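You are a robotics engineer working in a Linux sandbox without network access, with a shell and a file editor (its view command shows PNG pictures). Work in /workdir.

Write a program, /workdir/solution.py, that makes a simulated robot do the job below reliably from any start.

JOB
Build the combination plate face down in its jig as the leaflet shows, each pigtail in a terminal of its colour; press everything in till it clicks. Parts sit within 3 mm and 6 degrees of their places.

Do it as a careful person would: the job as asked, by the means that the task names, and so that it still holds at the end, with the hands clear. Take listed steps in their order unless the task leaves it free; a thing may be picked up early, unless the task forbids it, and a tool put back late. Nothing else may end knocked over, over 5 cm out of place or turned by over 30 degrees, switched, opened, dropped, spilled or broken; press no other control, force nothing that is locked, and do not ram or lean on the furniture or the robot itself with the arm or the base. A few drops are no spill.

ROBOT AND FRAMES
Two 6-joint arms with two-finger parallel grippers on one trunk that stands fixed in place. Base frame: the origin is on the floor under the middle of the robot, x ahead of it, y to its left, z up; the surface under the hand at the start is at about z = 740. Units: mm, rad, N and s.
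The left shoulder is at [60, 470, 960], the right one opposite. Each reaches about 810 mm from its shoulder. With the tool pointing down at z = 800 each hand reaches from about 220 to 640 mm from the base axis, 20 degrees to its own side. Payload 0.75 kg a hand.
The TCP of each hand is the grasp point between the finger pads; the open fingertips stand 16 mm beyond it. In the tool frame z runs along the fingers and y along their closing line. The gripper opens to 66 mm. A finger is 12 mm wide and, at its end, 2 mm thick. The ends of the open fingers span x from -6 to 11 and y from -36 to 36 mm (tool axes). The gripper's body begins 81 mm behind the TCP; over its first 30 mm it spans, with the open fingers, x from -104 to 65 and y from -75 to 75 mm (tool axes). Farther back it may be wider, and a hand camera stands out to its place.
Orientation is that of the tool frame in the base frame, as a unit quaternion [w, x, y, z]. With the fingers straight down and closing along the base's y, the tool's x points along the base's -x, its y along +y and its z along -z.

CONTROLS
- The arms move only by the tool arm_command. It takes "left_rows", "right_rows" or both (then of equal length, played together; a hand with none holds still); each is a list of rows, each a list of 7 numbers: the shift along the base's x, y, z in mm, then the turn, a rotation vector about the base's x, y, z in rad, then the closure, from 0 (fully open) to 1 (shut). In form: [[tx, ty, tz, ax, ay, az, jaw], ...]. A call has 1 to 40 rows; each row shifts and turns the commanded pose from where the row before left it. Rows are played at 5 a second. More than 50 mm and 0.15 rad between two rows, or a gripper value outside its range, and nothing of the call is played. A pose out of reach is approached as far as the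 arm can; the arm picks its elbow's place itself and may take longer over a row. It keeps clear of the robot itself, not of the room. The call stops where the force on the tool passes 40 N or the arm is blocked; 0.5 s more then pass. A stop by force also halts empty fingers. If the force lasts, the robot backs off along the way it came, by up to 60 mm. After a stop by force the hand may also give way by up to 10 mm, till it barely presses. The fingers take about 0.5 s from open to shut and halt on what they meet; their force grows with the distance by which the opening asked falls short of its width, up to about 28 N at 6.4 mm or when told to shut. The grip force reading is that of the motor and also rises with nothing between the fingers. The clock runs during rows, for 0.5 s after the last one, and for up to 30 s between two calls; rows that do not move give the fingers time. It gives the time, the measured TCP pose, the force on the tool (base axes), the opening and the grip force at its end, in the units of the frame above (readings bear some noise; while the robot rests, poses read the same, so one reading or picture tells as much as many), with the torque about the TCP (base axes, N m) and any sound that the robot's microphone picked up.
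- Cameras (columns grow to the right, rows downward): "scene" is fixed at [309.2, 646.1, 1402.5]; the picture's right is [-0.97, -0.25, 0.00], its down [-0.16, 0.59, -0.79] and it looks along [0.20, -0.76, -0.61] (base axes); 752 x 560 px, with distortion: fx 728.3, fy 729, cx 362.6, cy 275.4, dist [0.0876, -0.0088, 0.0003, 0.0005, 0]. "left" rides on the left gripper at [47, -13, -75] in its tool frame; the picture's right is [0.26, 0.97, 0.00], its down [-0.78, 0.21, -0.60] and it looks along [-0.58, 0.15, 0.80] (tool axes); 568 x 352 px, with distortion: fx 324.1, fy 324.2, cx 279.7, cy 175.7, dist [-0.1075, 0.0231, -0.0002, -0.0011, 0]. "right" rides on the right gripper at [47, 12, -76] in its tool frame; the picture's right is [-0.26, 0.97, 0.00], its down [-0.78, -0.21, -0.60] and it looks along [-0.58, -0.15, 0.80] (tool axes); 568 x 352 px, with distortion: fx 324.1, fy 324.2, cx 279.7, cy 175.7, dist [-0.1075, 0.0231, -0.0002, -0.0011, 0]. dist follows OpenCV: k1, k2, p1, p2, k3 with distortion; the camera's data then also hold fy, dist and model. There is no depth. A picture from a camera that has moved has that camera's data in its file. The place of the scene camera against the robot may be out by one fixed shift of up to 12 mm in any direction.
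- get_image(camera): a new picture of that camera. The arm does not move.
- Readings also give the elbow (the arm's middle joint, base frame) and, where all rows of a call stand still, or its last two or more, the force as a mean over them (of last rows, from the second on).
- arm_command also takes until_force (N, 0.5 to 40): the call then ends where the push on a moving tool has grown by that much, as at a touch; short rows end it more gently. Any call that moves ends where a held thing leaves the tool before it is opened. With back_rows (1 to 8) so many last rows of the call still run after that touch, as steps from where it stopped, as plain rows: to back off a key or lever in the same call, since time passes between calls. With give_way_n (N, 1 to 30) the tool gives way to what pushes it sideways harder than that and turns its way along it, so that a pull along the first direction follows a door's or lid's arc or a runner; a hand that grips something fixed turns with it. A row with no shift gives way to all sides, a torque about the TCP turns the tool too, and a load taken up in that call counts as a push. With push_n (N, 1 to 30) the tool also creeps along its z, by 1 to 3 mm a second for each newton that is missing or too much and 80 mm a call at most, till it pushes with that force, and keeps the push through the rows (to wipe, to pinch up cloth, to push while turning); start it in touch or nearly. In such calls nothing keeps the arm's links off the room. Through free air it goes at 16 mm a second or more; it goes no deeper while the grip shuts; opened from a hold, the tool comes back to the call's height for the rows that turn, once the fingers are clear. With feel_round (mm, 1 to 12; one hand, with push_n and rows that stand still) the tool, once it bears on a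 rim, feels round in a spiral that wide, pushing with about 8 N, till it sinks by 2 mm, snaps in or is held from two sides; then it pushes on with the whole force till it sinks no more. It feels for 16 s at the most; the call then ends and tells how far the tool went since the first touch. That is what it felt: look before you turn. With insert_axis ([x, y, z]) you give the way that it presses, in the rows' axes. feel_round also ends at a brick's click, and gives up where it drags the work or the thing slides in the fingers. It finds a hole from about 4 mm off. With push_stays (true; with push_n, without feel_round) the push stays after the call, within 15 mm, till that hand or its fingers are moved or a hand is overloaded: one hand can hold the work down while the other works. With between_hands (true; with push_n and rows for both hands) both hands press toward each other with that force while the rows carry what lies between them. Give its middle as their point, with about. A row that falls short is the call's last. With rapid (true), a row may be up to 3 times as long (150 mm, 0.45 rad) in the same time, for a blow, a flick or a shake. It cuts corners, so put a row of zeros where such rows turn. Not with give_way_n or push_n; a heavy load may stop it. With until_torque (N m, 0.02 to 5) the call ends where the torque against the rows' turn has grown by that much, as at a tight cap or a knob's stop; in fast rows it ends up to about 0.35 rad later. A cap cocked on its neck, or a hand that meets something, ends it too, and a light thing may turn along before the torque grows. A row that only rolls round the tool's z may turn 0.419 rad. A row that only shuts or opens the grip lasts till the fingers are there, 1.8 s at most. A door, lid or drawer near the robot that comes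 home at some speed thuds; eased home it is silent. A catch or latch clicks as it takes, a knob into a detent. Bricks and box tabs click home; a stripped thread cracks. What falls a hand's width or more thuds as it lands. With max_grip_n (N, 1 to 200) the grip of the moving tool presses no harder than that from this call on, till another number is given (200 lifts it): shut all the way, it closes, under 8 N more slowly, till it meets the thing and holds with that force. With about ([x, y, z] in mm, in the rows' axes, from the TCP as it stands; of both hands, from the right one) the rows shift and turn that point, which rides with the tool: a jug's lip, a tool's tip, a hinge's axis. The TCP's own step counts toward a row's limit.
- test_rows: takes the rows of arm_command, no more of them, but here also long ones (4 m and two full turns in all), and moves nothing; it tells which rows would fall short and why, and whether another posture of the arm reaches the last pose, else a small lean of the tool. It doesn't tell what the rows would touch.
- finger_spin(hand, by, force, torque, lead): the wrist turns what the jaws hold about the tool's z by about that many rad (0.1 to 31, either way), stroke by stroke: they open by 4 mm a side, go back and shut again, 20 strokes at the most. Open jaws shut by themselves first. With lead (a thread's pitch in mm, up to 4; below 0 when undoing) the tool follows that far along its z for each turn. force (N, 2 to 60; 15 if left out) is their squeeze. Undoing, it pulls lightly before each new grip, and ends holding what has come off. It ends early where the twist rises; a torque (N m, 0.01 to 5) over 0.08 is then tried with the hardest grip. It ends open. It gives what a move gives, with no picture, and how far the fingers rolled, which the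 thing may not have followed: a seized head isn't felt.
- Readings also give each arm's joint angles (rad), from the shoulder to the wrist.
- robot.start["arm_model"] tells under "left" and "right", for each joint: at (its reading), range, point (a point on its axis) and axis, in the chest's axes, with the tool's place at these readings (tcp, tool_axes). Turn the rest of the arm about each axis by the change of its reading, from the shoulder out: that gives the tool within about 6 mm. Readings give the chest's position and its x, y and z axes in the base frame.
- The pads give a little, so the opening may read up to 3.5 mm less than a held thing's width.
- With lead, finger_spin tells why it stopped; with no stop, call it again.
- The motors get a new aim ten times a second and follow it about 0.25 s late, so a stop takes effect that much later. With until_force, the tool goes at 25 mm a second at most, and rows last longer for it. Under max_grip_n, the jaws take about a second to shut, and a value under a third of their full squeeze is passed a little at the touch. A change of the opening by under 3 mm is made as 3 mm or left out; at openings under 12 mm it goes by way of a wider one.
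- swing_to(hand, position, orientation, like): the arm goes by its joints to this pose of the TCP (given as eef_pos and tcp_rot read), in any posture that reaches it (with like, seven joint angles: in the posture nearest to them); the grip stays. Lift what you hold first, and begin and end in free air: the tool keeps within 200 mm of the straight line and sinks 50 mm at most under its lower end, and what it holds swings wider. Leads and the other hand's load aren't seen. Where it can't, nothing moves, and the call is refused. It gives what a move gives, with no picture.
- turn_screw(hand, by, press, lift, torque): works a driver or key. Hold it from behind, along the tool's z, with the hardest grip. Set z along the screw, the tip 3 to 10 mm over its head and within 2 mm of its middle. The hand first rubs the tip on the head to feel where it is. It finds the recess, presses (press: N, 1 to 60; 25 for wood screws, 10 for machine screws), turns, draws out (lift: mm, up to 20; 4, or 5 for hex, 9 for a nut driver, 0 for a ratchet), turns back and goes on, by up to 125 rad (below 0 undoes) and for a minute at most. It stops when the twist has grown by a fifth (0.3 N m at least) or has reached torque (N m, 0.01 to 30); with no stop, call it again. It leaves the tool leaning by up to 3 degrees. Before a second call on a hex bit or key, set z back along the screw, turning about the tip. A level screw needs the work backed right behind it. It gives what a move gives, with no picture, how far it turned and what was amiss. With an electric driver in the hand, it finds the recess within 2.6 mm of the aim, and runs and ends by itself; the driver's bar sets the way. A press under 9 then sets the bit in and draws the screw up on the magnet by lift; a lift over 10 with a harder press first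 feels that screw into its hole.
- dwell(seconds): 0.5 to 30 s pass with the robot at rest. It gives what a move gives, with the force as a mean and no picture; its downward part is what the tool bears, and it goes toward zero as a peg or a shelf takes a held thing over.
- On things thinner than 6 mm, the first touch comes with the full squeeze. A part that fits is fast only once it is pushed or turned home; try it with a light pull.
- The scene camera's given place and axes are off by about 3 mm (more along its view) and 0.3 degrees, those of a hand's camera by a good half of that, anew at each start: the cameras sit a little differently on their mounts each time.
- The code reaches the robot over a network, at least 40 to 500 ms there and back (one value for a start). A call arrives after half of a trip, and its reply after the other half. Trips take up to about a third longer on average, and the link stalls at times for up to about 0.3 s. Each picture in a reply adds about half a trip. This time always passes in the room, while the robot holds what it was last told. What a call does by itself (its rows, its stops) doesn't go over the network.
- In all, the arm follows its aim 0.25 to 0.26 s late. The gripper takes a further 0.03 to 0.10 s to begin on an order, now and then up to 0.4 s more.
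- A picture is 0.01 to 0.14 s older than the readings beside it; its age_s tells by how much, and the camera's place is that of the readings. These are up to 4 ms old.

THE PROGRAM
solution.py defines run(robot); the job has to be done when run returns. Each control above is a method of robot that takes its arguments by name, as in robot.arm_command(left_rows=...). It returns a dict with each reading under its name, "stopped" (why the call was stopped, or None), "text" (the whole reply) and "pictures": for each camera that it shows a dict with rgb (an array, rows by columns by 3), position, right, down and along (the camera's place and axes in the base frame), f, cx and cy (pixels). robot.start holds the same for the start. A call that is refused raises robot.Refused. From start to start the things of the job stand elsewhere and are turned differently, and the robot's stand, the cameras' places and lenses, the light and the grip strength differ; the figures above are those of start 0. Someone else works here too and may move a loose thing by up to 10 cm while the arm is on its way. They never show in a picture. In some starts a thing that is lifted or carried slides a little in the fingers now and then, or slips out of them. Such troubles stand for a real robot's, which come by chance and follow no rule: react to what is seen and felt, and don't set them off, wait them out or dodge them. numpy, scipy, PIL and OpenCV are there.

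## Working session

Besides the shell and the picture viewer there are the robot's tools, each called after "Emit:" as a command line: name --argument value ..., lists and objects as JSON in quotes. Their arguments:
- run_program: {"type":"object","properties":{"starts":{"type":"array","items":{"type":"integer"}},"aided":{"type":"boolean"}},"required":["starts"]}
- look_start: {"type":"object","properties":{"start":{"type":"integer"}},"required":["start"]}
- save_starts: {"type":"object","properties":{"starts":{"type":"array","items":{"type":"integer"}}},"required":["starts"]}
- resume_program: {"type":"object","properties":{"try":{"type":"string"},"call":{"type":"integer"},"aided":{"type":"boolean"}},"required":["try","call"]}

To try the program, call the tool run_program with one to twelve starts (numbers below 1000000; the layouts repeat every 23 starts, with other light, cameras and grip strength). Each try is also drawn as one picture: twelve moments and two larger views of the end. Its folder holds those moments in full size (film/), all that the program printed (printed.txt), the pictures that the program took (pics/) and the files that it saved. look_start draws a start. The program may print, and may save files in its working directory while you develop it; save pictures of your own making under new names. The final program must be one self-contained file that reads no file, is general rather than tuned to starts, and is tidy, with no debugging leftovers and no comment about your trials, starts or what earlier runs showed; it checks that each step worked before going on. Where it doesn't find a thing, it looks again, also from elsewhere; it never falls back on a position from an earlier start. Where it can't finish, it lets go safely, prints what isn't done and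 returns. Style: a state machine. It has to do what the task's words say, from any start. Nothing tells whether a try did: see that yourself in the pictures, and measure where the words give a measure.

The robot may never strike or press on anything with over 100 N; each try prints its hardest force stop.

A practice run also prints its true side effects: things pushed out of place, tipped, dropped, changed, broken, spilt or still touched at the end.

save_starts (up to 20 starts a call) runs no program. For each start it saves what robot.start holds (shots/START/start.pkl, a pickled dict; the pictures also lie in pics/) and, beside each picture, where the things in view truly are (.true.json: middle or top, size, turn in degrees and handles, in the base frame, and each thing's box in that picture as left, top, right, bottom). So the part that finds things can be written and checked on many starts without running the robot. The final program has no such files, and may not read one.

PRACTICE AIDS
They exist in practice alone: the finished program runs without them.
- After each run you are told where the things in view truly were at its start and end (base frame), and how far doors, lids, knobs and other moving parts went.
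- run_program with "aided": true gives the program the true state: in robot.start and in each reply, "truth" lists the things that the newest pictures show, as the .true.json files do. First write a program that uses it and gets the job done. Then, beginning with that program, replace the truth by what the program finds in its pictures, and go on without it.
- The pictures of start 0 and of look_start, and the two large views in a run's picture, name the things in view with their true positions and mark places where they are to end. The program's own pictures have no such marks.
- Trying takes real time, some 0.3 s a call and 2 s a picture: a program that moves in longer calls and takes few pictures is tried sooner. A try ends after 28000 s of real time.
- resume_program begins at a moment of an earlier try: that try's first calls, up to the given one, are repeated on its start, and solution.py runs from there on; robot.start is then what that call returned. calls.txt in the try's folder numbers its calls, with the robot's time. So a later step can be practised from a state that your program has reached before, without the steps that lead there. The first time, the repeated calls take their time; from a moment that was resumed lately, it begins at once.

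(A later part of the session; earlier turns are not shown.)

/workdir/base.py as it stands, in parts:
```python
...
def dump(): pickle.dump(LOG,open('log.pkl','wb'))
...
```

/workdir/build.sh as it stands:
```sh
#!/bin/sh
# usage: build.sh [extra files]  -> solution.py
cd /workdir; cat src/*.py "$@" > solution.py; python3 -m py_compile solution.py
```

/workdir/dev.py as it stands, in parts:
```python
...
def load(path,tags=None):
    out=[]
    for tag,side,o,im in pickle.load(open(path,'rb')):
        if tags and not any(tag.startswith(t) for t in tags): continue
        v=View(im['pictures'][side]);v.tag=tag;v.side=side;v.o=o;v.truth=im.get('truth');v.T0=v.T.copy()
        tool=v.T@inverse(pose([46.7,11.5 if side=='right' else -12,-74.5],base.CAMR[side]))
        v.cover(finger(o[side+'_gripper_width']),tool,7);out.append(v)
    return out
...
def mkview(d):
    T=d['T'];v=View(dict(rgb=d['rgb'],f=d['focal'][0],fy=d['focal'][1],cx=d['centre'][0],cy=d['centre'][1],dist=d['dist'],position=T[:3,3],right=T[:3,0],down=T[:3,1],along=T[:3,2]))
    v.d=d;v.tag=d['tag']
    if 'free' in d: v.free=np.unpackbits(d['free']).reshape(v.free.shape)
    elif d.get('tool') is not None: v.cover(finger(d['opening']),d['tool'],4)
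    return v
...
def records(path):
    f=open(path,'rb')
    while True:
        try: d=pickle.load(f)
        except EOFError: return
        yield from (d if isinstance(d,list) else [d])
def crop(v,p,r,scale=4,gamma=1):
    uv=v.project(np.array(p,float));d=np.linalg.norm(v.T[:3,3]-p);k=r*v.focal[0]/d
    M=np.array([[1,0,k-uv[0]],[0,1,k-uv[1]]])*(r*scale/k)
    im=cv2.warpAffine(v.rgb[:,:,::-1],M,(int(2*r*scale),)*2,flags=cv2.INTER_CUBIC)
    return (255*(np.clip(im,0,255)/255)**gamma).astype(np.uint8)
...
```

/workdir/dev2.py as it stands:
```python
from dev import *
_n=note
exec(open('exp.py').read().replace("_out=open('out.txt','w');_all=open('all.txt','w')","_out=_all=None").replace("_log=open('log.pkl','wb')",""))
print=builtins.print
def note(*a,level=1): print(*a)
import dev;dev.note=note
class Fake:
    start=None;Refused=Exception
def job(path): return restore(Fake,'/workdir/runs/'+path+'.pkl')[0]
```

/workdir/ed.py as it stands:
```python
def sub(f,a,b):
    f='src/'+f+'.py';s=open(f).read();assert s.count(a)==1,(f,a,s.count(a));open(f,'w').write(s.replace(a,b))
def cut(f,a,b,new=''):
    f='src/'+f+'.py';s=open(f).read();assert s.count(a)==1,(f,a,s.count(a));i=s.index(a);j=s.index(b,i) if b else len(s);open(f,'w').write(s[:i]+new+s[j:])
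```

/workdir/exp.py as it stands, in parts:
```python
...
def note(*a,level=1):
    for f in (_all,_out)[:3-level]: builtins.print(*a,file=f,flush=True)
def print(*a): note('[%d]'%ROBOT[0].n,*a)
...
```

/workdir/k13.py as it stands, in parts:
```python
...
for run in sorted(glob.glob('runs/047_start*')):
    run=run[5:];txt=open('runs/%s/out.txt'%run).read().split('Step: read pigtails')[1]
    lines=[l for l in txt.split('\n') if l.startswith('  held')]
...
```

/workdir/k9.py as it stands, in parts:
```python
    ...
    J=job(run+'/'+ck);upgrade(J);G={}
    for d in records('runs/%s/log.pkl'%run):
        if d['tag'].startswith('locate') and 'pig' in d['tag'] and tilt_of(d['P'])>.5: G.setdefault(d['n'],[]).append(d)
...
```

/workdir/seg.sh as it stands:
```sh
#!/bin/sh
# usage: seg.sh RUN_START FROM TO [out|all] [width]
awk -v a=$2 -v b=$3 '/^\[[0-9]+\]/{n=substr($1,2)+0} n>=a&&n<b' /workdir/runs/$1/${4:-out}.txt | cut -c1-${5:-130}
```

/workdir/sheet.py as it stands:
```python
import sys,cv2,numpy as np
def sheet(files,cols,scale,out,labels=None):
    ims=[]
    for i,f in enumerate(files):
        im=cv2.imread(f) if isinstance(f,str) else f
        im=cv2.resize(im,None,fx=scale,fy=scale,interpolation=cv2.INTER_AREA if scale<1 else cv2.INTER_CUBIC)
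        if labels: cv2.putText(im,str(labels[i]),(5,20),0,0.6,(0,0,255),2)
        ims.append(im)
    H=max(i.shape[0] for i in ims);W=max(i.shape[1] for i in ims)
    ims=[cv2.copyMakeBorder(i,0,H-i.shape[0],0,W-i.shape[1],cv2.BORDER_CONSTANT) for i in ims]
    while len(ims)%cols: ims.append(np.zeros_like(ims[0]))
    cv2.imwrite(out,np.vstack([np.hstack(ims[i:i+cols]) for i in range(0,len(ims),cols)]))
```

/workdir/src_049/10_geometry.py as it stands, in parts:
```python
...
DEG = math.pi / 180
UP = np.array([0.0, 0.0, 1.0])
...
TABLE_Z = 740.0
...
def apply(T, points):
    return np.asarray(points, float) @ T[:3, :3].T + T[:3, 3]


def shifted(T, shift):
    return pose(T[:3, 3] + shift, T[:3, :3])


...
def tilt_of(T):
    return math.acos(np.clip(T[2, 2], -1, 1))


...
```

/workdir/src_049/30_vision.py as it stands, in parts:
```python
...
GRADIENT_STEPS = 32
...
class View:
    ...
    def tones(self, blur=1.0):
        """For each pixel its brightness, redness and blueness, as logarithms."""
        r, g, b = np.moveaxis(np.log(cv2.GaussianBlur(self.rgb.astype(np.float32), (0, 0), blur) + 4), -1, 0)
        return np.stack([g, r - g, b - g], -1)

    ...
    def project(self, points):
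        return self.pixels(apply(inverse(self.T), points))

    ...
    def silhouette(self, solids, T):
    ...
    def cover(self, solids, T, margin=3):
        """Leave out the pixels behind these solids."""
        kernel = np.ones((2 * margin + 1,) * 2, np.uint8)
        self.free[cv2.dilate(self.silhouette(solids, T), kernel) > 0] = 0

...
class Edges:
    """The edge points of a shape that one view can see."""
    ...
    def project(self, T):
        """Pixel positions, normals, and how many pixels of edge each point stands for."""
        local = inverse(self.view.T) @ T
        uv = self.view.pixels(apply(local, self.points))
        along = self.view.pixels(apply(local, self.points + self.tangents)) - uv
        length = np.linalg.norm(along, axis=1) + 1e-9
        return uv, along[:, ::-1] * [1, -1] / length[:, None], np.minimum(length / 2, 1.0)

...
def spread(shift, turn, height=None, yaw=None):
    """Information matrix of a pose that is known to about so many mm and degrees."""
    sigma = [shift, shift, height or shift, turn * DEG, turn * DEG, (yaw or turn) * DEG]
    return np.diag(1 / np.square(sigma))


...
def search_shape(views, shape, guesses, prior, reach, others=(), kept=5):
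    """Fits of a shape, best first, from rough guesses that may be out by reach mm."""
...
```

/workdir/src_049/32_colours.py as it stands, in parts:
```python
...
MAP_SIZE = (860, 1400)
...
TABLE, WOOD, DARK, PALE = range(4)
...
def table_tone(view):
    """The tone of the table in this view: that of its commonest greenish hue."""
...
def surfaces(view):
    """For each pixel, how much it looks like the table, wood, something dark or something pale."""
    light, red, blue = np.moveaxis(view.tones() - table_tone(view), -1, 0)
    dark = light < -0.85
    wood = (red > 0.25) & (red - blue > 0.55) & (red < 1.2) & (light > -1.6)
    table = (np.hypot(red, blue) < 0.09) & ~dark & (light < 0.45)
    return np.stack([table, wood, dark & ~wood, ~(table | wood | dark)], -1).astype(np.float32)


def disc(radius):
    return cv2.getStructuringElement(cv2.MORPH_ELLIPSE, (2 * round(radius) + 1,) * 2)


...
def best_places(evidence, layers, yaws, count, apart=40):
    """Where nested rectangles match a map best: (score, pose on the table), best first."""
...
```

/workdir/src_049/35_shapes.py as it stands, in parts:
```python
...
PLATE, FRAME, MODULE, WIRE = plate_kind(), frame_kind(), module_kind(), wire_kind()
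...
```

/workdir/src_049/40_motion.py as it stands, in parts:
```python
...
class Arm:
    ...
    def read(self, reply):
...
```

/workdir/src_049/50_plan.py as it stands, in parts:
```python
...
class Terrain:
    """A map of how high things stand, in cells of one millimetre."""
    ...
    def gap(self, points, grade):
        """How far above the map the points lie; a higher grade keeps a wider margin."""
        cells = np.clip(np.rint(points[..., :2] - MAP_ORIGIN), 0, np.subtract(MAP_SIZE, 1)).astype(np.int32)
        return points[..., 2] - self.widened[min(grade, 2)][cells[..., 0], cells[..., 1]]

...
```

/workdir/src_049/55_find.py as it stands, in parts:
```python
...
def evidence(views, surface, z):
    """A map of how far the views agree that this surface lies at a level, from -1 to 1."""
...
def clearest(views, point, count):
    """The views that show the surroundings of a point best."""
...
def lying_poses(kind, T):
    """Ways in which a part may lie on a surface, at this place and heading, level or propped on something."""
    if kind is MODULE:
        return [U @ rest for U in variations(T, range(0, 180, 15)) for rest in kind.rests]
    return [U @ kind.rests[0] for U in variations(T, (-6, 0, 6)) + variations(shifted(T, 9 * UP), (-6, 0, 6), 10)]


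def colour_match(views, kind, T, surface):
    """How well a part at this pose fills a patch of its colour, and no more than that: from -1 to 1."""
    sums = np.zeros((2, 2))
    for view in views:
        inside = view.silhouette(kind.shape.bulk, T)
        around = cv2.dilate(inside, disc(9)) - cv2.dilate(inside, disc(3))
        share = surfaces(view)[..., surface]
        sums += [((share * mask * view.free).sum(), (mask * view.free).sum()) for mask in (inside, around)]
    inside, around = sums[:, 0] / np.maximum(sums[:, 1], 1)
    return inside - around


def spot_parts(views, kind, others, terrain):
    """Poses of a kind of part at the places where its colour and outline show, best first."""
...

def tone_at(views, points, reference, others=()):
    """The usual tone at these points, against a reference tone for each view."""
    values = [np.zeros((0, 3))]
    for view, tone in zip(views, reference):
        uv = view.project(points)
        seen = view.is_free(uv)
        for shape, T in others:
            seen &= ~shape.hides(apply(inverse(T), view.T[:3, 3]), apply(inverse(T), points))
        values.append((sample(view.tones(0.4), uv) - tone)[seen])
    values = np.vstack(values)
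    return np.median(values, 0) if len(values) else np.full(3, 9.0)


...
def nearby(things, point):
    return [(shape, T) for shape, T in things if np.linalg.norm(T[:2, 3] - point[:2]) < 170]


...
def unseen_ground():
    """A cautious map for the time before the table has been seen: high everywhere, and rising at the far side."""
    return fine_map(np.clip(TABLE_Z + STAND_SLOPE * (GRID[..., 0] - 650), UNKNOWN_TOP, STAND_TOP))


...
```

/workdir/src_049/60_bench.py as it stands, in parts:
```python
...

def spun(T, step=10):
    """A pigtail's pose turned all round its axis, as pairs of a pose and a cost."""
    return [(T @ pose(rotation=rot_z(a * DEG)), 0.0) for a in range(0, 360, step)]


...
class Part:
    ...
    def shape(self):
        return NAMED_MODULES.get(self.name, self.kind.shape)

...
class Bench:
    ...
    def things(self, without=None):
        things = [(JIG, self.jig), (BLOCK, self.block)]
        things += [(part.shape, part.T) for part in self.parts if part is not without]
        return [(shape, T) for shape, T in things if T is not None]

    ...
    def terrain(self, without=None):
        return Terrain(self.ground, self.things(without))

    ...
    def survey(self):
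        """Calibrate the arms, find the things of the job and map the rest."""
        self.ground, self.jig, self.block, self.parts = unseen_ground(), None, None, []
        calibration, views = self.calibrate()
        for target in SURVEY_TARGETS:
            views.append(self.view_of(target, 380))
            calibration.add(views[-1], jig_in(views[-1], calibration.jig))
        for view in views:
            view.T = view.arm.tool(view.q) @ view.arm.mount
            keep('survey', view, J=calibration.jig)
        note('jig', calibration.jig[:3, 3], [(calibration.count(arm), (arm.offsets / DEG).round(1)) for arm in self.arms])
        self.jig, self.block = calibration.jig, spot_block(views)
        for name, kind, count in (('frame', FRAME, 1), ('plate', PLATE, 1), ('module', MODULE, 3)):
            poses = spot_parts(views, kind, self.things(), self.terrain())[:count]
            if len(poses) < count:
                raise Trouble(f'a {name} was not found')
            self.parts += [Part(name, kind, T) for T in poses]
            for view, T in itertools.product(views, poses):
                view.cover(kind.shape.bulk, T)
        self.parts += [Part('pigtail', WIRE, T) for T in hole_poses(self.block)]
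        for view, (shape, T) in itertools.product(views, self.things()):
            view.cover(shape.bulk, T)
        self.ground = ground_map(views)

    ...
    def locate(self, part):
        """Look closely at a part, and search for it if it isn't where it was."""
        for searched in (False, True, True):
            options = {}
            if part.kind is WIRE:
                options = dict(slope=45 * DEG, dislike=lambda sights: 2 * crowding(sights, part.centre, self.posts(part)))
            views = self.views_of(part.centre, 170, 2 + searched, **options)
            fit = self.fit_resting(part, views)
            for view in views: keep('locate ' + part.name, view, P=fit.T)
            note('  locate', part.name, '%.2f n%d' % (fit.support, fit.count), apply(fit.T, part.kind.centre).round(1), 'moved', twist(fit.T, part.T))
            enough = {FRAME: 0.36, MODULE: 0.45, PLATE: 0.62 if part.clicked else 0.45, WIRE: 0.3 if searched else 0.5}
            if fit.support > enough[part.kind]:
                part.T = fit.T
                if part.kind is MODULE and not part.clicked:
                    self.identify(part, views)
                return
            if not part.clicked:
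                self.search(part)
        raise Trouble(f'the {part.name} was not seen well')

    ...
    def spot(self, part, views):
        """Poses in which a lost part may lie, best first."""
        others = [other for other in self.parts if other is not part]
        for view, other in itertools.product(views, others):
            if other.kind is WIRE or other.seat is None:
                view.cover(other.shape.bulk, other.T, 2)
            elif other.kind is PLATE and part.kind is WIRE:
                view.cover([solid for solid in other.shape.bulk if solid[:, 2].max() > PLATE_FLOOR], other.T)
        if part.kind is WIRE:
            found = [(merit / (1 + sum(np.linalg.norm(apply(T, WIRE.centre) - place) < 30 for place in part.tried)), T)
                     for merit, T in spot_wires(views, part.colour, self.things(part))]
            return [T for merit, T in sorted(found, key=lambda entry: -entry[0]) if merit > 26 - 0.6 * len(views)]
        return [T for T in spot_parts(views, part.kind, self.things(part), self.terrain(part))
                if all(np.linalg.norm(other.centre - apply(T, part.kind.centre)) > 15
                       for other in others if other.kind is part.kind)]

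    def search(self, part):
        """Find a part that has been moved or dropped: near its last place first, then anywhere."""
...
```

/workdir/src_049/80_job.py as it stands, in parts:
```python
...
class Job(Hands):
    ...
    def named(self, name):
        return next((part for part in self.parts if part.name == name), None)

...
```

```bash
cd /workdir && sed -n 75,209p src/30_vision.py | grep -v "^$"; ./seg.sh 049_start28 0 240 all 120 | grep -i "spot\|cand\|Trouble\|found" | head -20
```

```text
        for solid in solids:
            local = apply(to_camera, solid)
            if local[:, 2].min() > 5:
                outline = cv2.convexHull(np.rint(self.pixels(local) * 8).astype(np.int32))
                cv2.fillConvexPoly(mask, outline, 1, shift=3)
        return mask
    def cover(self, solids, T, margin=3):
        """Leave out the pixels behind these solids."""
        kernel = np.ones((2 * margin + 1,) * 2, np.uint8)
        self.free[cv2.dilate(self.silhouette(solids, T), kernel) > 0] = 0
    def contrast(self, uv, normals):
        """Strength of an edge across the given normals, per pixel."""
        across = sample(self.dx, uv) * normals[..., :1] + sample(self.dy, uv) * normals[..., 1:]
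        return np.linalg.norm(across, axis=-1) * self.is_free(uv) / GRADIENT_STEPS
class Edges:
    """The edge points of a shape that one view can see."""
    def __init__(self, view, shape, T, others=()):
        self.view = view
        eye = view.T[:3, 3]
        points, tangents = shape.outline(apply(inverse(T), eye))
        world = apply(T, points)
        seen = view.is_free(view.project(world)) & (apply(inverse(view.T), world)[:, 2] > 20)
        for other, place in [(shape, T)] + list(others):
            into = inverse(place)
            seen[seen] = ~other.hides(apply(into, eye), apply(into, world[seen]))
        self.points, self.tangents = points[seen], tangents[seen]
    def __len__(self):
        return len(self.points)
    def project(self, T):
        """Pixel positions, normals, and how many pixels of edge each point stands for."""
        local = inverse(self.view.T) @ T
        uv = self.view.pixels(apply(local, self.points))
        along = self.view.pixels(apply(local, self.points + self.tangents)) - uv
        length = np.linalg.norm(along, axis=1) + 1e-9
        return uv, along[:, ::-1] * [1, -1] / length[:, None], np.minimum(length / 2, 1.0)
    def best_shift(self, T, reach):
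        """The shift of the picture, within reach pixels, that puts the most contrast on the edges, and its merit."""
        uv, normals, weight = self.project(T)
        every = slice(None, None, max(1, len(uv) // 250))
        uv, normals, weight = uv[every], normals[every], weight[every]
        steps = np.arange(-reach, reach + 0.1, 1.0 if reach < 10 else 1.5)
        shifts = np.stack(np.meshgrid(steps, steps), -1).reshape(-1, 2)
        contrast = self.view.contrast(uv + shifts[:, None], normals[None])
        merit = (contrast / (contrast + 6)) @ weight / weight.sum() * (1 - 0.08 * (shifts ** 2).sum(1) / reach ** 2)
        return shifts[np.argmax(merit)], merit.max()
    def match(self, T, reach):
        """For each point: offset to the nearest strong edge along its normal, and a weight."""
        uv, normals, weight = self.project(T)
        steps = np.arange(-reach - 0.5, reach + 0.6, 0.5)
        probes = uv[:, None] + steps[:, None] * normals[:, None]
        side = normals[:, None, ::-1] * [1, -1]
        contrast = sum(self.view.contrast(probes + k * side, normals[:, None]) for k in (-1, 0, 1)) / 3
        left, mid, right = contrast[:, :-2], contrast[:, 1:-1], contrast[:, 2:]
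        peak = (mid >= left) & (mid > right) & (np.minimum(left, right) > 0)
        strength = np.where(peak, mid ** 2 / (mid ** 2 + 25), 0)
        best = np.argmax(strength * np.exp(-(steps[1:-1] / reach) ** 2), 1)
        left, mid, right, strength = (a[np.arange(len(uv)), best] for a in (left, mid, right, strength))
        fine = np.clip(0.25 * (right - left) / np.maximum(2 * mid - left - right, 1e-6), -0.25, 0.25)
        return steps[1:-1][best] + fine, strength, weight, normals
    def slopes(self, T, normals):
        """Pixels moved along the normals per unit of each component of a twist of T."""
        into = inverse(self.view.T)
        arms = self.points @ T[:3, :3].T
        local = apply(into, arms + T[:3, 3])
        uv = self.view.pixels(local)
        moved = [((self.view.pixels(local + 0.1 * axis) - uv) * normals).sum(1) * 10 for axis in into[:3, :3].T]
        linear = np.stack(moved, 1)
        return np.hstack([linear, np.cross(arms, linear)])
class Fit:
    """A pose found in pictures: its information matrix and the share of edges that agree."""
    def __init__(self, T, information, support, count):
        self.T, self.information, self.support, self.count = T, information, support, count
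def spread(shift, turn, height=None, yaw=None):
    """Information matrix of a pose that is known to about so many mm and degrees."""
    sigma = [shift, shift, height or shift, turn * DEG, turn * DEG, (yaw or turn) * DEG]
    return np.diag(1 / np.square(sigma))
def fit_shape(views, shape, guess, prior, others=(), reaches=(5, 3.5, 2.5, 2, 1.5, 1.5)):
    """Refine the pose of a shape by its edges, starting from guess and held near it by prior."""
    T = guess
    information, support, count = np.zeros((6, 6)), 0.0, 0.0
    for step, reach in enumerate(reaches):
        if step % 2 == 0:
            seen = [e for e in (Edges(v, shape, T, others) for v in views) if len(e) >= 5]
        if not seen:
            return Fit(T, np.zeros((6, 6)), 0.0, 0.0)
        matches = [e.match(T, reach) for e in seen]
        J = np.vstack([e.slopes(T, m[3]) for e, m in zip(seen, matches)])
        offset, strength, weight = (np.concatenate([m[k] for m in matches]) for k in range(3))
        twist = np.zeros(6)
        for scale in (reach, reach / 2, reach / 3):
            miss = offset - J @ twist
            trust = strength * weight / (1 + (miss / scale) ** 2) ** 2
            information = J.T @ (J * trust[:, None])
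            twist = np.linalg.solve(information + prior, J.T @ (trust * offset) - prior @ difference(T, guess))
        T = nudged(T, twist)
        count = weight.sum()
        support = (strength * weight * (np.abs(offset - J @ twist) < 1.0)).sum() / count
    return Fit(T, information, support, count)
def search_shape(views, shape, guesses, prior, reach, others=(), kept=5):
    """Fits of a shape, best first, from rough guesses that may be out by reach mm."""
    ranked = []
    for T in guesses:
        H, g, score = prior.copy(), np.zeros(6), 0.0
        for view in views:
            edges = Edges(view, shape, T, others)
            if len(edges) >= 10:
                shift, merit = edges.best_shift(T, reach * view.focal[0] / np.linalg.norm(view.T[:3, 3] - T[:3, 3]))
                normals = edges.project(T)[1]
                J = edges.slopes(T, normals)[:, :3]
                H[:3, :3] += J.T @ J / 50
                g[:3] += J.T @ (normals @ shift) / 50
                score += merit
        ranked.append((score, nudged(T, np.linalg.solve(H, g))))
    ranked.sort(key=lambda entry: -entry[0])
    fits = [fit_shape(views, shape, T, prior, others, (8, 6, 4, 3, 2, 2, 1.5, 1.5)) for _, T in ranked[:kept]]
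    return sorted(fits, key=lambda fit: -fit.support)
    spot 0.81 0.57 0.89 [597. 245. 755.] 8
[78] Trouble: a frame was not found
    spot 0.81 0.57 0.89 [596. 245. 756.] 9
[155] Trouble: a frame was not found
    spot 0.80 0.59 0.91 [596. 245. 756.] 8
    spot 1.26 0.52 1.37 [348.  24. 744.] 2
    spot 0.66 0.22 0.23 [601. 246. 754.] 9
    spot 1.30 0.58 1.25 [655. -69. 751.] 88
    spot 1.24 0.59 1.55 [ 386. -148.  751.] 87
    spot 1.08 0.57 1.34 [ 653. -216.  751.] 87
    spot 1.03 0.46 1.10 [ 497. -349.  755.] 174
    spot 0.80 0.42 0.83 [ 515. -402.  758.] 4
    spot 0.79 0.44 0.75 [ 720. -377.  766.] 62
    spot 0.73 0.32 0.65 [ 709. -456.  756.] 40
```

```bash
cd /workdir && cat > st.py <<'E'
import glob,re,sys,numpy as np,collections
L=collections.defaultdict(list)
for r in sorted(sum([glob.glob('runs/%s_start*/all.txt'%a) for a in sys.argv[1:]],[])):
    t=open(r).read()
    if not t.startswith('[0] Step: look'): continue
    s=t[:t.index('lay plate')].split('Step: look round')[-1]
    sp=re.findall(r'spot (\S+) (\S+) (\S+) \[ *(\S+) +(\S+)',s)
    print(r[5:-8].replace('start',''),' '.join('%s/%s'%(a[1][1:],a[2])+('*' if float(a[4])<-1e9 else '') for a in sp if float(a[2])>0.65),end=' |')
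    for k,p in (('plate','plate'),('frame','frame'),('mod','(?:module|socket|switch|bell push)'),('wire',r'\w+ pigtail')):
        v=[(float(a),int(b)) for a,b in re.findall('locate %s (\\S+) n(\\d+)'%p,t)]
        if v: print(' %s %.2f n%d'%(k,min(v)[0],min(b for a,b in v)),end='')
    print()
E
python3 st.py 047 049
```

```text
047_13 .61/1.42 .36/0.80 .81/1.75 .69/1.65 .58/1.36 .64/1.39 .44/0.75 .46/1.01 .54/1.01 | plate 0.82 n567 frame 0.53 n1432 mod 0.56 n437 wire 0.64 n54
047_14 .57/1.32 .75/1.72 .65/1.50 .66/1.55 .72/1.45 .48/1.10 .47/0.85 .52/0.69 .40/0.74 | plate 0.70 n570 frame 0.49 n1682 mod 0.63 n357 wire 0.74 n48
047_15 .63/1.41 .57/1.47 .67/1.47 .65/1.49 .63/1.18 .48/0.91 .45/0.90 .49/0.69 | plate 0.59 n502 frame 0.47 n1504 mod 0.46 n412 wire -0.15 n39
047_16 .56/1.19 .60/1.47 .65/1.51 .62/1.16 .60/1.32 .45/0.85 .31/0.66 .37/0.78 | plate 0.70 n529 frame 0.53 n1567 mod 0.63 n440 wire 0.10 n46
047_17 .57/1.17 .77/1.71 .57/1.46 .65/1.32 .42/0.96 .69/1.57 .29/0.78 .39/0.77 | plate 0.81 n534 frame 0.51 n1463 mod 0.39 n438 wire 0.11 n47
047_18 .55/1.41 .72/1.66 .62/1.50 .62/1.23 .65/1.60 .43/0.98 .44/0.92 | plate 0.74 n374 frame 0.50 n1451 mod 0.59 n433 wire 0.67 n49
047_19 .57/1.38 .34/0.73 .66/1.58 .69/1.49 .59/1.52 .67/1.56 .45/1.02 .44/0.93 .43/0.82 | plate 0.81 n527 frame 0.43 n1533 mod 0.19 n365 wire 0.56 n52
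047_4 .54/1.39 .39/0.86 .79/1.71 .65/1.37 .68/1.57 .54/1.48 .43/0.92 .39/0.76 .34/0.80 | plate 0.65 n514 frame 0.50 n1490 mod 0.59 n440 wire 0.71 n49
047_6 .54/1.38 .79/1.75 .58/1.42 .55/1.22 .63/1.52 .36/0.80 .38/0.80 .40/0.76 .36/0.79 | plate 0.68 n540 frame 0.44 n1370 mod 0.35 n424 wire 0.53 n48
047_8 .67/1.32 .71/1.64 .69/1.65 .59/1.35 .59/1.51 .46/1.02 .50/0.79 | plate 0.79 n512 frame 0.46 n1744 mod 0.06 n435 wire 0.56 n35
049_23 .52/1.25 .55/1.46 .56/1.26 .51/1.34 .59/1.54 .42/0.97 .40/0.82 .44/0.91 .36/0.74 | plate 0.66 n489 frame 0.43 n1411 mod 0.39 n448 wire 0.67 n39
049_24 .55/0.98 .69/1.62 .68/1.61 .61/1.58 .57/1.10 .47/1.03 .46/0.73 .45/0.81 .33/0.70 | plate 0.70 n585 frame 0.10 n1391 mod 0.57 n364 wire 0.53 n54
049_25 .58/1.38 .66/1.60 .62/1.56 .67/1.38 .55/1.43 .46/1.01 .46/0.78 .42/0.82 | plate 0.74 n517 frame 0.51 n1733 mod 0.59 n437 wire 0.66 n37
049_26 .61/1.26 .81/1.72 .61/1.35 .76/1.61 .65/1.57 .51/1.07 .43/0.79 | plate 0.76 n654 frame 0.34 n1600 mod 0.44 n38
049_28 .59/0.91 .52/1.37 .58/1.25 .59/1.55 .57/1.34 .46/1.10 .42/0.83 .44/0.75 | plate 0.68 n464 frame 0.48 n1381 mod 0.57 n411 wire 0.51 n51
049_30 .53/1.38 .75/1.69 .61/1.39 .56/1.50 .67/1.58 .43/1.02 .47/0.81 | plate 0.77 n514 frame 0.42 n1586 mod 0.61 n354 wire 0.62 n37
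049_32 .52/1.33 .74/1.66 .68/1.61 .68/1.37 .66/1.47 .47/1.03 .51/0.92 .33/0.80 | plate 0.64 n513 frame 0.55 n1528 mod 0.64 n365 wire -0.00 n49
049_33 .54/1.32 .73/1.64 .65/1.35 .63/1.60 .64/1.45 .46/1.06 .42/0.94 | plate 0.76 n506 frame 0.50 n1441 mod 0.12 n352 wire 0.66 n48
049_34 .58/1.33 .76/1.72 .62/1.41 .65/1.58 .59/1.54 .43/1.06 .45/0.72 .42/0.73 | plate 0.72 n553 frame 0.41 n1454 mod 0.57 n408 wire 0.67 n37
049_35 .58/1.17 .72/1.64 .61/1.13 .44/1.04 .58/1.36 .56/1.40 .47/0.86 .45/0.72 .36/0.75 | plate 0.76 n509 frame 0.48 n1293 mod 0.58 n393 wire 0.50 n52
```

```bash
cd /workdir && grep -n "def mkview" -A8 dev.py | head -12; cat > s1.py <<'E'
from dev2 import *
import dev,os,re
dev.note=lambda *a,**k:None
out=[]
for run in sys.argv[2:]:
    cks=sorted(int(f[2:-4]) for f in os.listdir(run) if f.startswith('ck'))
    n=int(re.search(r'\[(\d+)\] Step: lay plate',open(run+'/out.txt').read()).group(1));n0=cks[cks.index(n)-1]
    J=job(run[5:]+'/ck%d'%n);views=[]
    for d in records(run+'/log.pkl'):
        if d['n']>n: break
        if d['tag']=='survey' and d['n']>n0: views.append(mkview(d))
    parts=J.parts;J.parts=[];J.ground=unseen_ground()
    for kind in (FRAME,PLATE,MODULE):
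        cm=dev.colour_match;ss=dev.search_shape;last=[]
        def s2(*a,**k):
            r=ss(*a,**k);last[:]=r;return r
        def hook(near,kind,T,surface):
            px=[]
            for v in near:
                ins=v.silhouette(kind.shape.bulk,T);ar=cv2.dilate(ins,disc(9))-cv2.dilate(ins,disc(3));t=(v.tones()-table_tone(v)).astype(np.float16)
                px.append((t[(cv2.erode(ins,disc(1))*v.free)>0],t[(ar*v.free)>0]))
            c=apply(T,kind.centre);m=cm(near,kind,T,surface)
            out.append(dict(run=run[5:],kind='FPM'[[FRAME,PLATE,MODULE].index(kind)],c=c,T=T,sup=last[0].support,count=last[0].count,cm=m,px=px,true=any(np.linalg.norm(p.centre-c)<8 for p in parts if p.kind is kind),im=crop(near[0],c,70,1.0,0.9)))
            return m
        dev.colour_match=hook;dev.search_shape=s2;spot_parts(views,kind,J.things(),J.terrain());dev.colour_match=cm;dev.search_shape=ss
        for p in parts:
            if p.kind is kind:
                J.parts.append(p)
                for v in views: v.cover(kind.shape.bulk,p.T)
pickle.dump(out,open(sys.argv[1],'wb'))
E
(OMP_NUM_THREADS=1 python3 s1.py sa.pkl runs/047_start* & OMP_NUM_THREADS=1 python3 s1.py sb.pkl runs/049_start*; wait); cat > s2.py <<'E'
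import pickle,numpy as np,cv2
D=pickle.load(open('sa.pkl','rb'))+pickle.load(open('sb.pkl','rb'))
def row(k,t,n,rev):
    r=sorted([d for d in D if d['kind']==k and d['true']==t],key=lambda d:d['sup']+d['cm'],reverse=rev)[:n];o=[]
    for d in r:
        im=d['im'].copy();cv2.putText(im,'%.2f %.2f'%(d['sup'],d['cm']),(2,12),0,.42,(0,0,255),1);o.append(im)
    return o
cv2.imwrite('o.png',np.vstack([np.hstack(row('M',True,7,False)),np.hstack(row('M',False,4,True)+row('F',True,3,False))]))
E
python3 s2.py
```

```text
59:def mkview(d):
60-    T=d['T'];v=View(dict(rgb=d['rgb'],f=d['focal'][0],fy=d['focal'][1],cx=d['centre'][0],cy=d['centre'][1],dist=d['dist'],position=T[:3,3],right=T[:3,0],down=T[:3,1],along=T[:3,2]))
61-    v.d=d;v.tag=d['tag']
62-    if 'free' in d: v.free=np.unpackbits(d['free']).reshape(v.free.shape)
63-    elif d.get('tool') is not None: v.cover(finger(d['opening']),d['tool'],4)
64-    return v
65-def load2(path,tags=None):
66-    return [mkview(d) for d in records(path) if 'rgb' in d and (not tags or any(d['tag'].startswith(t) for t in tags))]
67-def records(path):
```

View /workdir/o.png

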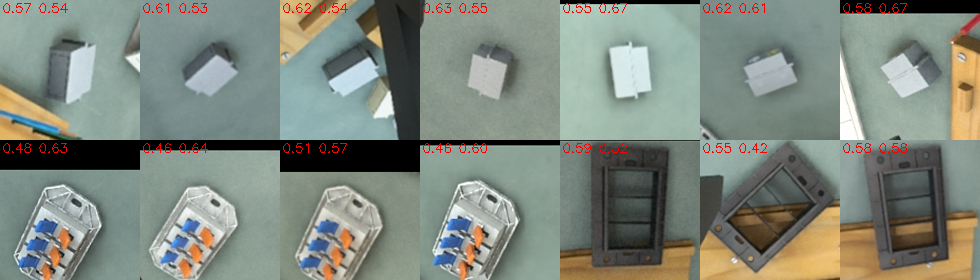

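```bash
cd /workdir && cat > s3.py <<'E'
import pickle,numpy as np
np.set_printoptions(precision=2,suppress=True,linewidth=200)
D=pickle.load(open('sa.pkl','rb'))+pickle.load(open('sb.pkl','rb'))
def surf(t):
    light,red,blue=t.T.astype(float)
    wood=(red>0.25)&(red-blue>0.55)&(red<1.2)&(light>-1.6)
    table=(np.hypot(red,blue)<0.09)&(light>-0.85)&(light<0.45)
    dark=(light<-0.55)&~table&~wood
    return dict(table=table,wood=wood,dark=dark,pale=~(table|wood|dark),foreign=~(table|wood),vivid=(np.hypot(red-0.15,blue)>0.5)&~wood&(light>-1))
for d in D:
    i,a=(surf(np.vstack([p[k] for p in d['px']])) for k in (0,1))
    d['i']={k:v.mean() for k,v in i.items()};d['a']={k:v.mean() for k,v in a.items()}
    d['rough']=np.median(np.concatenate([np.abs(np.diff(p[0][:,0].astype(float))) for p in d['px']]))
    d['light']=np.median(np.vstack([p[0] for p in d['px']])[:,0])
F={'old':lambda d:d['sup']+d['cm'],'foreign':lambda d:d['i']['foreign']-d['a']['foreign'],'sup+for':lambda d:d['sup']+d['i']['foreign']-d['a']['foreign'],'rough':lambda d:-100*d['rough'],'vivid':lambda d:-d['i']['vivid']-d['a']['vivid'],'dark':lambda d:d['sup']+d['i']['dark']-d['a']['dark'],'light':lambda d:-d['light']}
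for k,fs in (('M',['old','foreign','sup+for','rough','vivid']),('F',['old','sup+for','dark','light']),('P',['old','sup+for'])):
    for f in fs:
        print(k,'%-8s'%f,np.sort([F[f](d) for d in D if d['kind']==k and d['true']])[:5],np.sort([F[f](d) for d in D if d['kind']==k and not d['true'] and d['sup']+d['cm']>(0.6 if k=='M' else -9)])[::-1][:5])
E
python3 s3.py
```

```text
M old      [1.1  1.13 1.16 1.18 1.22] [1.1  1.1  1.07 1.06 1.06]
M foreign  [0.61 0.62 0.63 0.64 0.72] [0.67 0.66 0.66 0.64 0.63]
M sup+for  [1.17 1.24 1.24 1.27 1.27] [1.14 1.13 1.11 1.1  1.09]
M rough    [-3.42 -3.12 -2.67 -2.51 -1.93] [-0.29 -0.44 -0.44 -0.44 -0.59]
M vivid    [-0.06 -0.05 -0.02 -0.02 -0.02] [-0. -0. -0. -0. -0.]
F old      [0.91 0.98 1.17 1.17 1.19] [0.86 0.8  0.73 0.65]
F sup+for  [1.33 1.38 1.38 1.38 1.39] [0.87 0.82 0.76 0.67]
F dark     [1.32 1.38 1.38 1.39 1.39] [0.88 0.83 0.77 0.68]
F light    [0.84 0.86 1.06 1.11 1.11] [1.2  1.14 1.01 0.96]
P old      [1.37 1.46 1.47 1.47 1.58] [0.58 0.47 0.47 0.44 0.43]
P sup+for  [1.42 1.5  1.51 1.53 1.6 ] [0.62 0.58 0.57 0.52 0.49]
```

```bash
cd /workdir && cat > s4.py <<'E'
from dev2 import *
import os,re
D=pickle.load(open(sys.argv[1],'rb'))
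def clutter(views,shape,T,g):
    sums=np.zeros((len(g),2))
    for view in views:
        e=Edges(view,shape,T)
        if not len(e): continue
        lines=np.zeros_like(view.free);uv=np.clip(np.rint(e.project(T)[0]),0,view.size-1).astype(int);lines[uv[:,1],uv[:,0]]=1
        m=(cv2.dilate(view.silhouette(shape.bulk,T),disc(4))*view.free>0)&(cv2.dilate(lines,disc(2))==0)
        s=np.hypot(view.dx[m].astype(float),view.dy[m].astype(float));s=np.linalg.norm(s,axis=-1)/GRADIENT_STEPS
        sums+=[((s>t).sum(),len(s)) for t in g]
    return sums[:,0]/np.maximum(sums[:,1],1)
for run in sorted({d['run'] for d in D}):
    views=[]
    for d in records('runs/'+run+'/log.pkl'):
        if d['tag']!='survey': break
        views.append(d)
    views=[mkview(d) for d in views if d['n']==views[-1]['n']]
    for d in D:
        if d['run']==run and d['kind']=='M': d['cl']=clutter(clearest(views,d['c'],4),MODULE.shape,d['T'],(4,7,12))
pickle.dump(D,open(sys.argv[1],'wb'))
E
(python3 s4.py sa.pkl & python3 s4.py sb.pkl; wait); cat >> s3.py <<'E'
M=[d for d in D if d['kind']=='M']
for j in range(3):
  for w in (1,2):
    f=lambda d:F['sup+for'](d)-w*d['cl'][j]
    print('cl',j,w,np.sort([f(d) for d in M if d['true']])[:5],np.sort([f(d) for d in M if not d['true']])[::-1][:5])
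E
python3 s3.py | tail -6
```

```text
cl 0 1 [0.77 0.9  0.94 0.96 1.  ] [0.64 0.63 0.59 0.58 0.57]
cl 0 2 [0.37 0.38 0.41 0.51 0.53] [0.29 0.28 0.28 0.25 0.22]
cl 1 1 [0.91 1.09 1.11 1.14 1.15] [0.83 0.83 0.81 0.8  0.77]
cl 1 2 [0.65 0.67 0.84 0.9  0.93] [0.75 0.7  0.66 0.62 0.6 ]
cl 2 1 [0.98 1.17 1.23 1.23 1.23] [0.94 0.92 0.9  0.88 0.88]
cl 2 2 [0.79 0.84 1.07 1.11 1.17] [0.87 0.86 0.85 0.79 0.77]
```

```bash
cd /workdir && cat >> s3.py <<'E'
for name,f in (('old',F['old']),('for',F['sup+for']),('c4',lambda d:F['sup+for'](d)-d['cl'][0]),('c7',lambda d:F['sup+for'](d)-d['cl'][1]),('c4 2sup',lambda d:d['sup']+F['sup+for'](d)-d['cl'][0])):
    print(name,np.sort([min(f(d) for d in M if d['true'] and d['run']==r)-max(f(d) for d in M if not d['true'] and d['run']==r) for r in {d['run'] for d in M}])[:6])
for k in 'FP': print(k,np.sort([F['sup+for'](d) for d in D if d['kind']==k and d['true']])[:2])
E
python3 s3.py | tail -7; grep -n "DARK\|PALE" src/*.py | grep -v "^src/32"; ./seg.sh 049_start26 130 260 all 110 | grep -v "lower\|anchor" | head -24
```

```text
old [0.07 0.1  0.15 0.24 0.26 0.28]
for [0.11 0.17 0.2  0.3  0.31 0.33]
c4 [0.31 0.34 0.4  0.49 0.49 0.53]
c7 [0.25 0.31 0.31 0.42 0.44 0.48]
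c4 2sup [0.41 0.5  0.53 0.53 0.63 0.64]
F [1.33 1.38]
P [1.42 1.5 ]
src/55_find.py:97:    surface, layers, count = {PLATE: (PALE, [(50, 70, -0.5), (38, 57, 1), (22, 35, -0.5)], 2),
src/55_find.py:98:                              FRAME: (DARK, [(47, 67, -0.7), (35, 55, 1), (22, 34, 0)], 2),
src/55_find.py:99:                              MODULE: (PALE, [(36, 40, -0.7), (15, 21, 1)], 7)}[kind]
src/55_find.py:177:        other += seen * (share[..., PALE] > 0.5)
[151] Trouble: the frame slipped out of the fingers
[152] Step: lay frame
    free 0.34 tilt 4.0, level 0.34
  locate frame 0.34 n1950 [527.7  44.4 760.5] moved [-1.1 -9.0 -26.5 | -15.5 -1.0 6.1]
    spot 1.37 0.61 1.51 [528.  44. 758.] 15
    spot 0.47 0.25 0.71 [571.  43. 746.] 12
    free 0.56 tilt 15.5, level 0.27
  locate frame 0.56 n2722 [528.   44.2 758.3] moved [0.1 0.1 0.7 | 0.2 -0.1 -0.1]
  sits frame [37.1 120.1 -9.1 | 12.3 -12.0 88.5]
  sits frame [37.1 120.1 -9.1 | 12.0 12.3 -90.3]
  move right cost 2.6 width 3.4 own 1.0 lean [35, 20] True [491. -76. 760.]
  hover 0.64 n632 [-0.9 0.3 0.4 | -0.1 -0.0 -0.0]
  take miss 0.4 left -0.3 [-0.2 0.1 -0.3 | -0.1 0.3 -0.2]
    width 2.1 of 3.4
      truth 199 arm_command black module frame [526.0, 41.0, 782.0] 16
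      truth 200 arm_command black module frame [491.0, -79.0, 808.0] 1
      truth 201 swing_to black module frame [491.0, -79.0, 797.0] 1
[201] Trouble: there is no place to look from
      truth 203 arm_command black module frame [490.0, -80.0, 819.0] 1
      truth 204 arm_command black module frame [321.0, -76.0, 783.0] 1
      truth 205 swing_to black module frame [319.0, -76.0, 772.0] 1
      truth 206 arm_command black module frame [319.0, -77.0, 760.0] 1
      truth 207 arm_command black module frame [320.0, -78.0, 754.0] 1
      truth 208 arm_command black module frame [320.0, -78.0, 750.0] 1
```

```bash
cd /workdir && cat > q.py <<'E'
from ed import *
sub('32_colours',"    return np.stack([table, wood, dark & ~wood, ~(table | wood | dark)], -1).astype(np.float32)",
"    other = ~(table | wood)\n    return np.stack([table, wood, other & (light < -0.55), other & ~dark], -1).astype(np.float32)")
cut('55_find','def colour_match(','def tone_at(','''def stands_out(views, shape, T):
    """How well a shape fills a patch that is neither table nor wood, less the share of edges that it doesn't explain."""
    sums = np.zeros((3, 2))
    for view in views:
        inside, lines = view.silhouette(shape.bulk, T), np.zeros_like(view.free)
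        columns, rows = np.rint(Edges(view, shape, T).project(T)[0]).astype(int).T
        lines[rows, columns] = 1
        around = cv2.dilate(inside, disc(9)) - cv2.dilate(inside, disc(3))
        plain = cv2.dilate(inside, disc(4)) > cv2.dilate(lines, disc(2))
        foreign = 1 - surfaces(view)[..., [TABLE, WOOD]].sum(-1)
        edgy = np.linalg.norm(np.hypot(view.dx, view.dy), axis=-1) > 4 * GRADIENT_STEPS
        sums += [((share * mask * view.free).sum(), (mask * view.free).sum())
                 for share, mask in ((foreign, inside), (foreign, around), (edgy, plain))]
    return sums[:, 0] / np.maximum(sums[:, 1], 1) @ [1, -1, -1]


def spot_parts(views, kind, others):
    """Poses of a kind of part at the places where its colour and outline show, best first."""
    surface, layers, count = {PLATE: (PALE, [(50, 70, -0.5), (38, 57, 1), (22, 35, -0.5)], 3),
                              FRAME: (DARK, [(47, 67, -0.7), (35, 55, 1), (22, 34, 0)], 3),
                              MODULE: (PALE, [(36, 40, -0.7), (15, 21, 1)], 9)}[kind]
    terrain, found = Terrain(np.full(MAP_SIZE, TABLE_Z, np.float32), others), []
    for score, T in best_places(evidence(views, surface, TABLE_Z + 13), layers, np.arange(0, 180, 10) * DEG, count):
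        if score > 0.3:
            near, raised = clearest(views, T[:3, 3], 4), -terrain.gap(T[:3, 3], 0)
            guesses = lying_poses(kind, T) + (lying_poses(kind, shifted(T, raised * UP)) if 8 < raised < 40 else [])
            fit = search_shape(near, kind.shape, guesses, spread(8, 8), 10, nearby(others, T[:3, 3]))[0]
            if kind is not MODULE or terrain.gap(apply(fit.T, kind.centre), 0) > -3:
                found.append((2 * fit.support + stands_out(near, kind.shape, fit.T), fit.T))
                note('    spot %.2f %.2f %.2f' % (score, fit.support, found[-1][0]), apply(fit.T, kind.centre).round(), round(tilt_of(fit.T) / DEG), level=2)
    return [T for merit, T in sorted(found, key=lambda entry: -entry[0]) if merit > 1.2]


''')
sub('60_bench',"spot_parts(views, kind, self.things(), self.terrain())","spot_parts(views, kind, self.things())")
sub('60_bench',"spot_parts(views, part.kind, self.things(part), self.terrain(part))","spot_parts(views, part.kind, self.things(part))")
sub('60_bench','''            enough = {FRAME: 0.36, MODULE: 0.45, PLATE: 0.62 if part.clicked else 0.45, WIRE: 0.3 if searched else 0.5}
            if fit.support > enough[part.kind]:
''','''            enough = (0.62, 0.52) if part.clicked else ENOUGH_SUPPORT[part.kind]
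            if fit.support > enough[searched] and (part.kind is WIRE or fit.count > 150):
''')
sub('60_bench','''

def spun(T''','''
# The share of a part's edges that must show: at a first look, and at a place that a search has led to.
ENOUGH_SUPPORT = {PLATE: (0.45, 0.4), FRAME: (0.36, 0.32), MODULE: (0.45, 0.37), WIRE: (0.5, 0.3)}


def spun(T''')
E
python3 q.py; ./build.sh exp.py; cat > s5.py <<'E'
from dev2 import *
import dev,os,re
N=[];dev.note=lambda *a,**k:N.append(a)
for run in sys.argv[1:]:
    n=int(re.search(r'\[(\d+)\] Step: lay plate',open(run+'/out.txt').read()).group(1))
    J=job(run[5:]+'/ck%d'%n);views=[]
    for d in records(run+'/log.pkl'):
        if d['tag']!='survey': break
        views.append(d)
    views=[mkview(d) for d in views if d['n']==views[-1]['n']]
    parts=J.parts;J.parts=[];s=run[5:]
    for kind in (FRAME,PLATE,MODULE):
        N.clear();spot_parts(views,kind,J.things());t=[];f=[0]
        for a in N: (t if any(np.linalg.norm(p.centre-a[1])<8 for p in parts if p.kind is kind) else f).append(float(a[0].split()[3]))
        s+=' | %d %.2f %.2f'%(len(t),min(t+[9]),max(f))
        for p in parts:
            if p.kind is kind:
                J.parts.append(p)
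                for v in views: v.cover(kind.shape.bulk,p.T)
    print(s)
E
(OMP_NUM_THREADS=1 python3 s5.py runs/047_start* > a.txt & OMP_NUM_THREADS=1 python3 s5.py runs/049_start* > b.txt; wait); paste a.txt b.txt
cat > s6.py <<'E'
from dev2 import *
J=job('049_start26/ck664');p=J.named('module')
V=[mkview(d) for d in records('runs/049_start26/log.pkl') if d['tag']=='search' and d['n']>601];print(len(V))
print([apply(T,MODULE.centre).round() for T in J.spot(p,V[:4])])
E
python3 s6.py; ./seg.sh 049_start26 601 664 all | grep spot
```

```text
047_start13 | 1 1.74 0.70 | 1 2.11 0.27 | 3 1.69 1.16	049_start23 | 1 1.51 0.39 | 1 1.73 0.18 | 3 1.36 0.97
047_start14 | 1 1.63 0.60 | 1 1.97 0.38 | 3 1.82 0.91	049_start24 | 1 1.56 0.42 | 1 2.07 0.27 | 3 1.29 0.83
047_start15 | 1 1.69 0.57 | 1 1.88 0.50 | 3 1.59 0.98	049_start25 | 1 1.73 0.00 | 1 1.98 0.24 | 3 1.63 0.83
047_start16 | 1 1.58 0.55 | 1 1.86 0.54 | 3 1.61 0.93	049_start26 | 1 1.60 0.00 | 1 2.15 0.48 | 3 1.79 1.04
047_start17 | 1 1.71 0.76 | 1 2.01 0.35 | 3 1.72 0.99	049_start28 | 1 1.59 0.67 | 1 1.67 0.23 | 3 1.48 0.87
047_start18 | 1 1.55 0.24 | 1 2.03 0.38 | 3 1.74 1.05	049_start30 | 1 1.60 0.63 | 1 2.07 0.25 | 3 1.71 0.75
047_start19 | 1 1.63 0.51 | 1 1.88 0.50 | 3 1.86 0.94	049_start32 | 1 1.59 0.61 | 1 2.02 0.37 | 3 1.89 1.01
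047_start4 | 1 1.65 0.86 | 1 2.13 0.42 | 3 1.74 0.87	049_start33 | 1 1.55 0.70 | 1 1.90 0.29 | 3 1.54 1.07
047_start6 | 1 1.62 0.37 | 1 2.11 0.40 | 3 1.61 0.79	049_start34 | 1 1.45 0.52 | 1 2.11 0.55 | 3 1.85 0.80
047_start8 | 1 1.80 0.57 | 1 2.05 0.58 | 3 1.74 0.81	049_start35 | 1 1.68 0.77 | 1 1.94 0.15 | 3 1.58 0.81
4
    spot 1.55 0.60 1.89 [341. -76. 750.] 90
    spot 1.10 0.48 0.93 [ 435. -385.  765.] 174
    spot 1.08 0.56 0.51 [ 683. -216.  773.] 85
    spot 0.95 0.50 0.45 [701. -87. 764.] 7
    spot 0.93 0.46 1.22 [719. 112. 759.] 83
    spot 0.93 0.64 1.49 [ 687. -168.  771.] 89
    spot 0.92 0.28 0.22 [ 677. -120.  749.] 93
[array([341., -76., 750.]), array([ 687., -168.,  771.]), array([719., 112., 759.])]
    spot 1.55 0.60 1.43 [341. -76. 750.] 90
    spot 1.14 0.97 1.43 [504. -62. 761.] 91
    spot 1.10 0.48 1.14 [ 435. -385.  765.] 174
    spot 1.08 0.56 0.74 [ 683. -216.  773.] 85
    spot 0.99 0.62 1.16 [523. -63. 757.] 173
    spot 0.95 0.50 0.63 [701. -87. 764.] 7
    spot 0.93 0.46 1.06 [719. 112. 759.] 83
```

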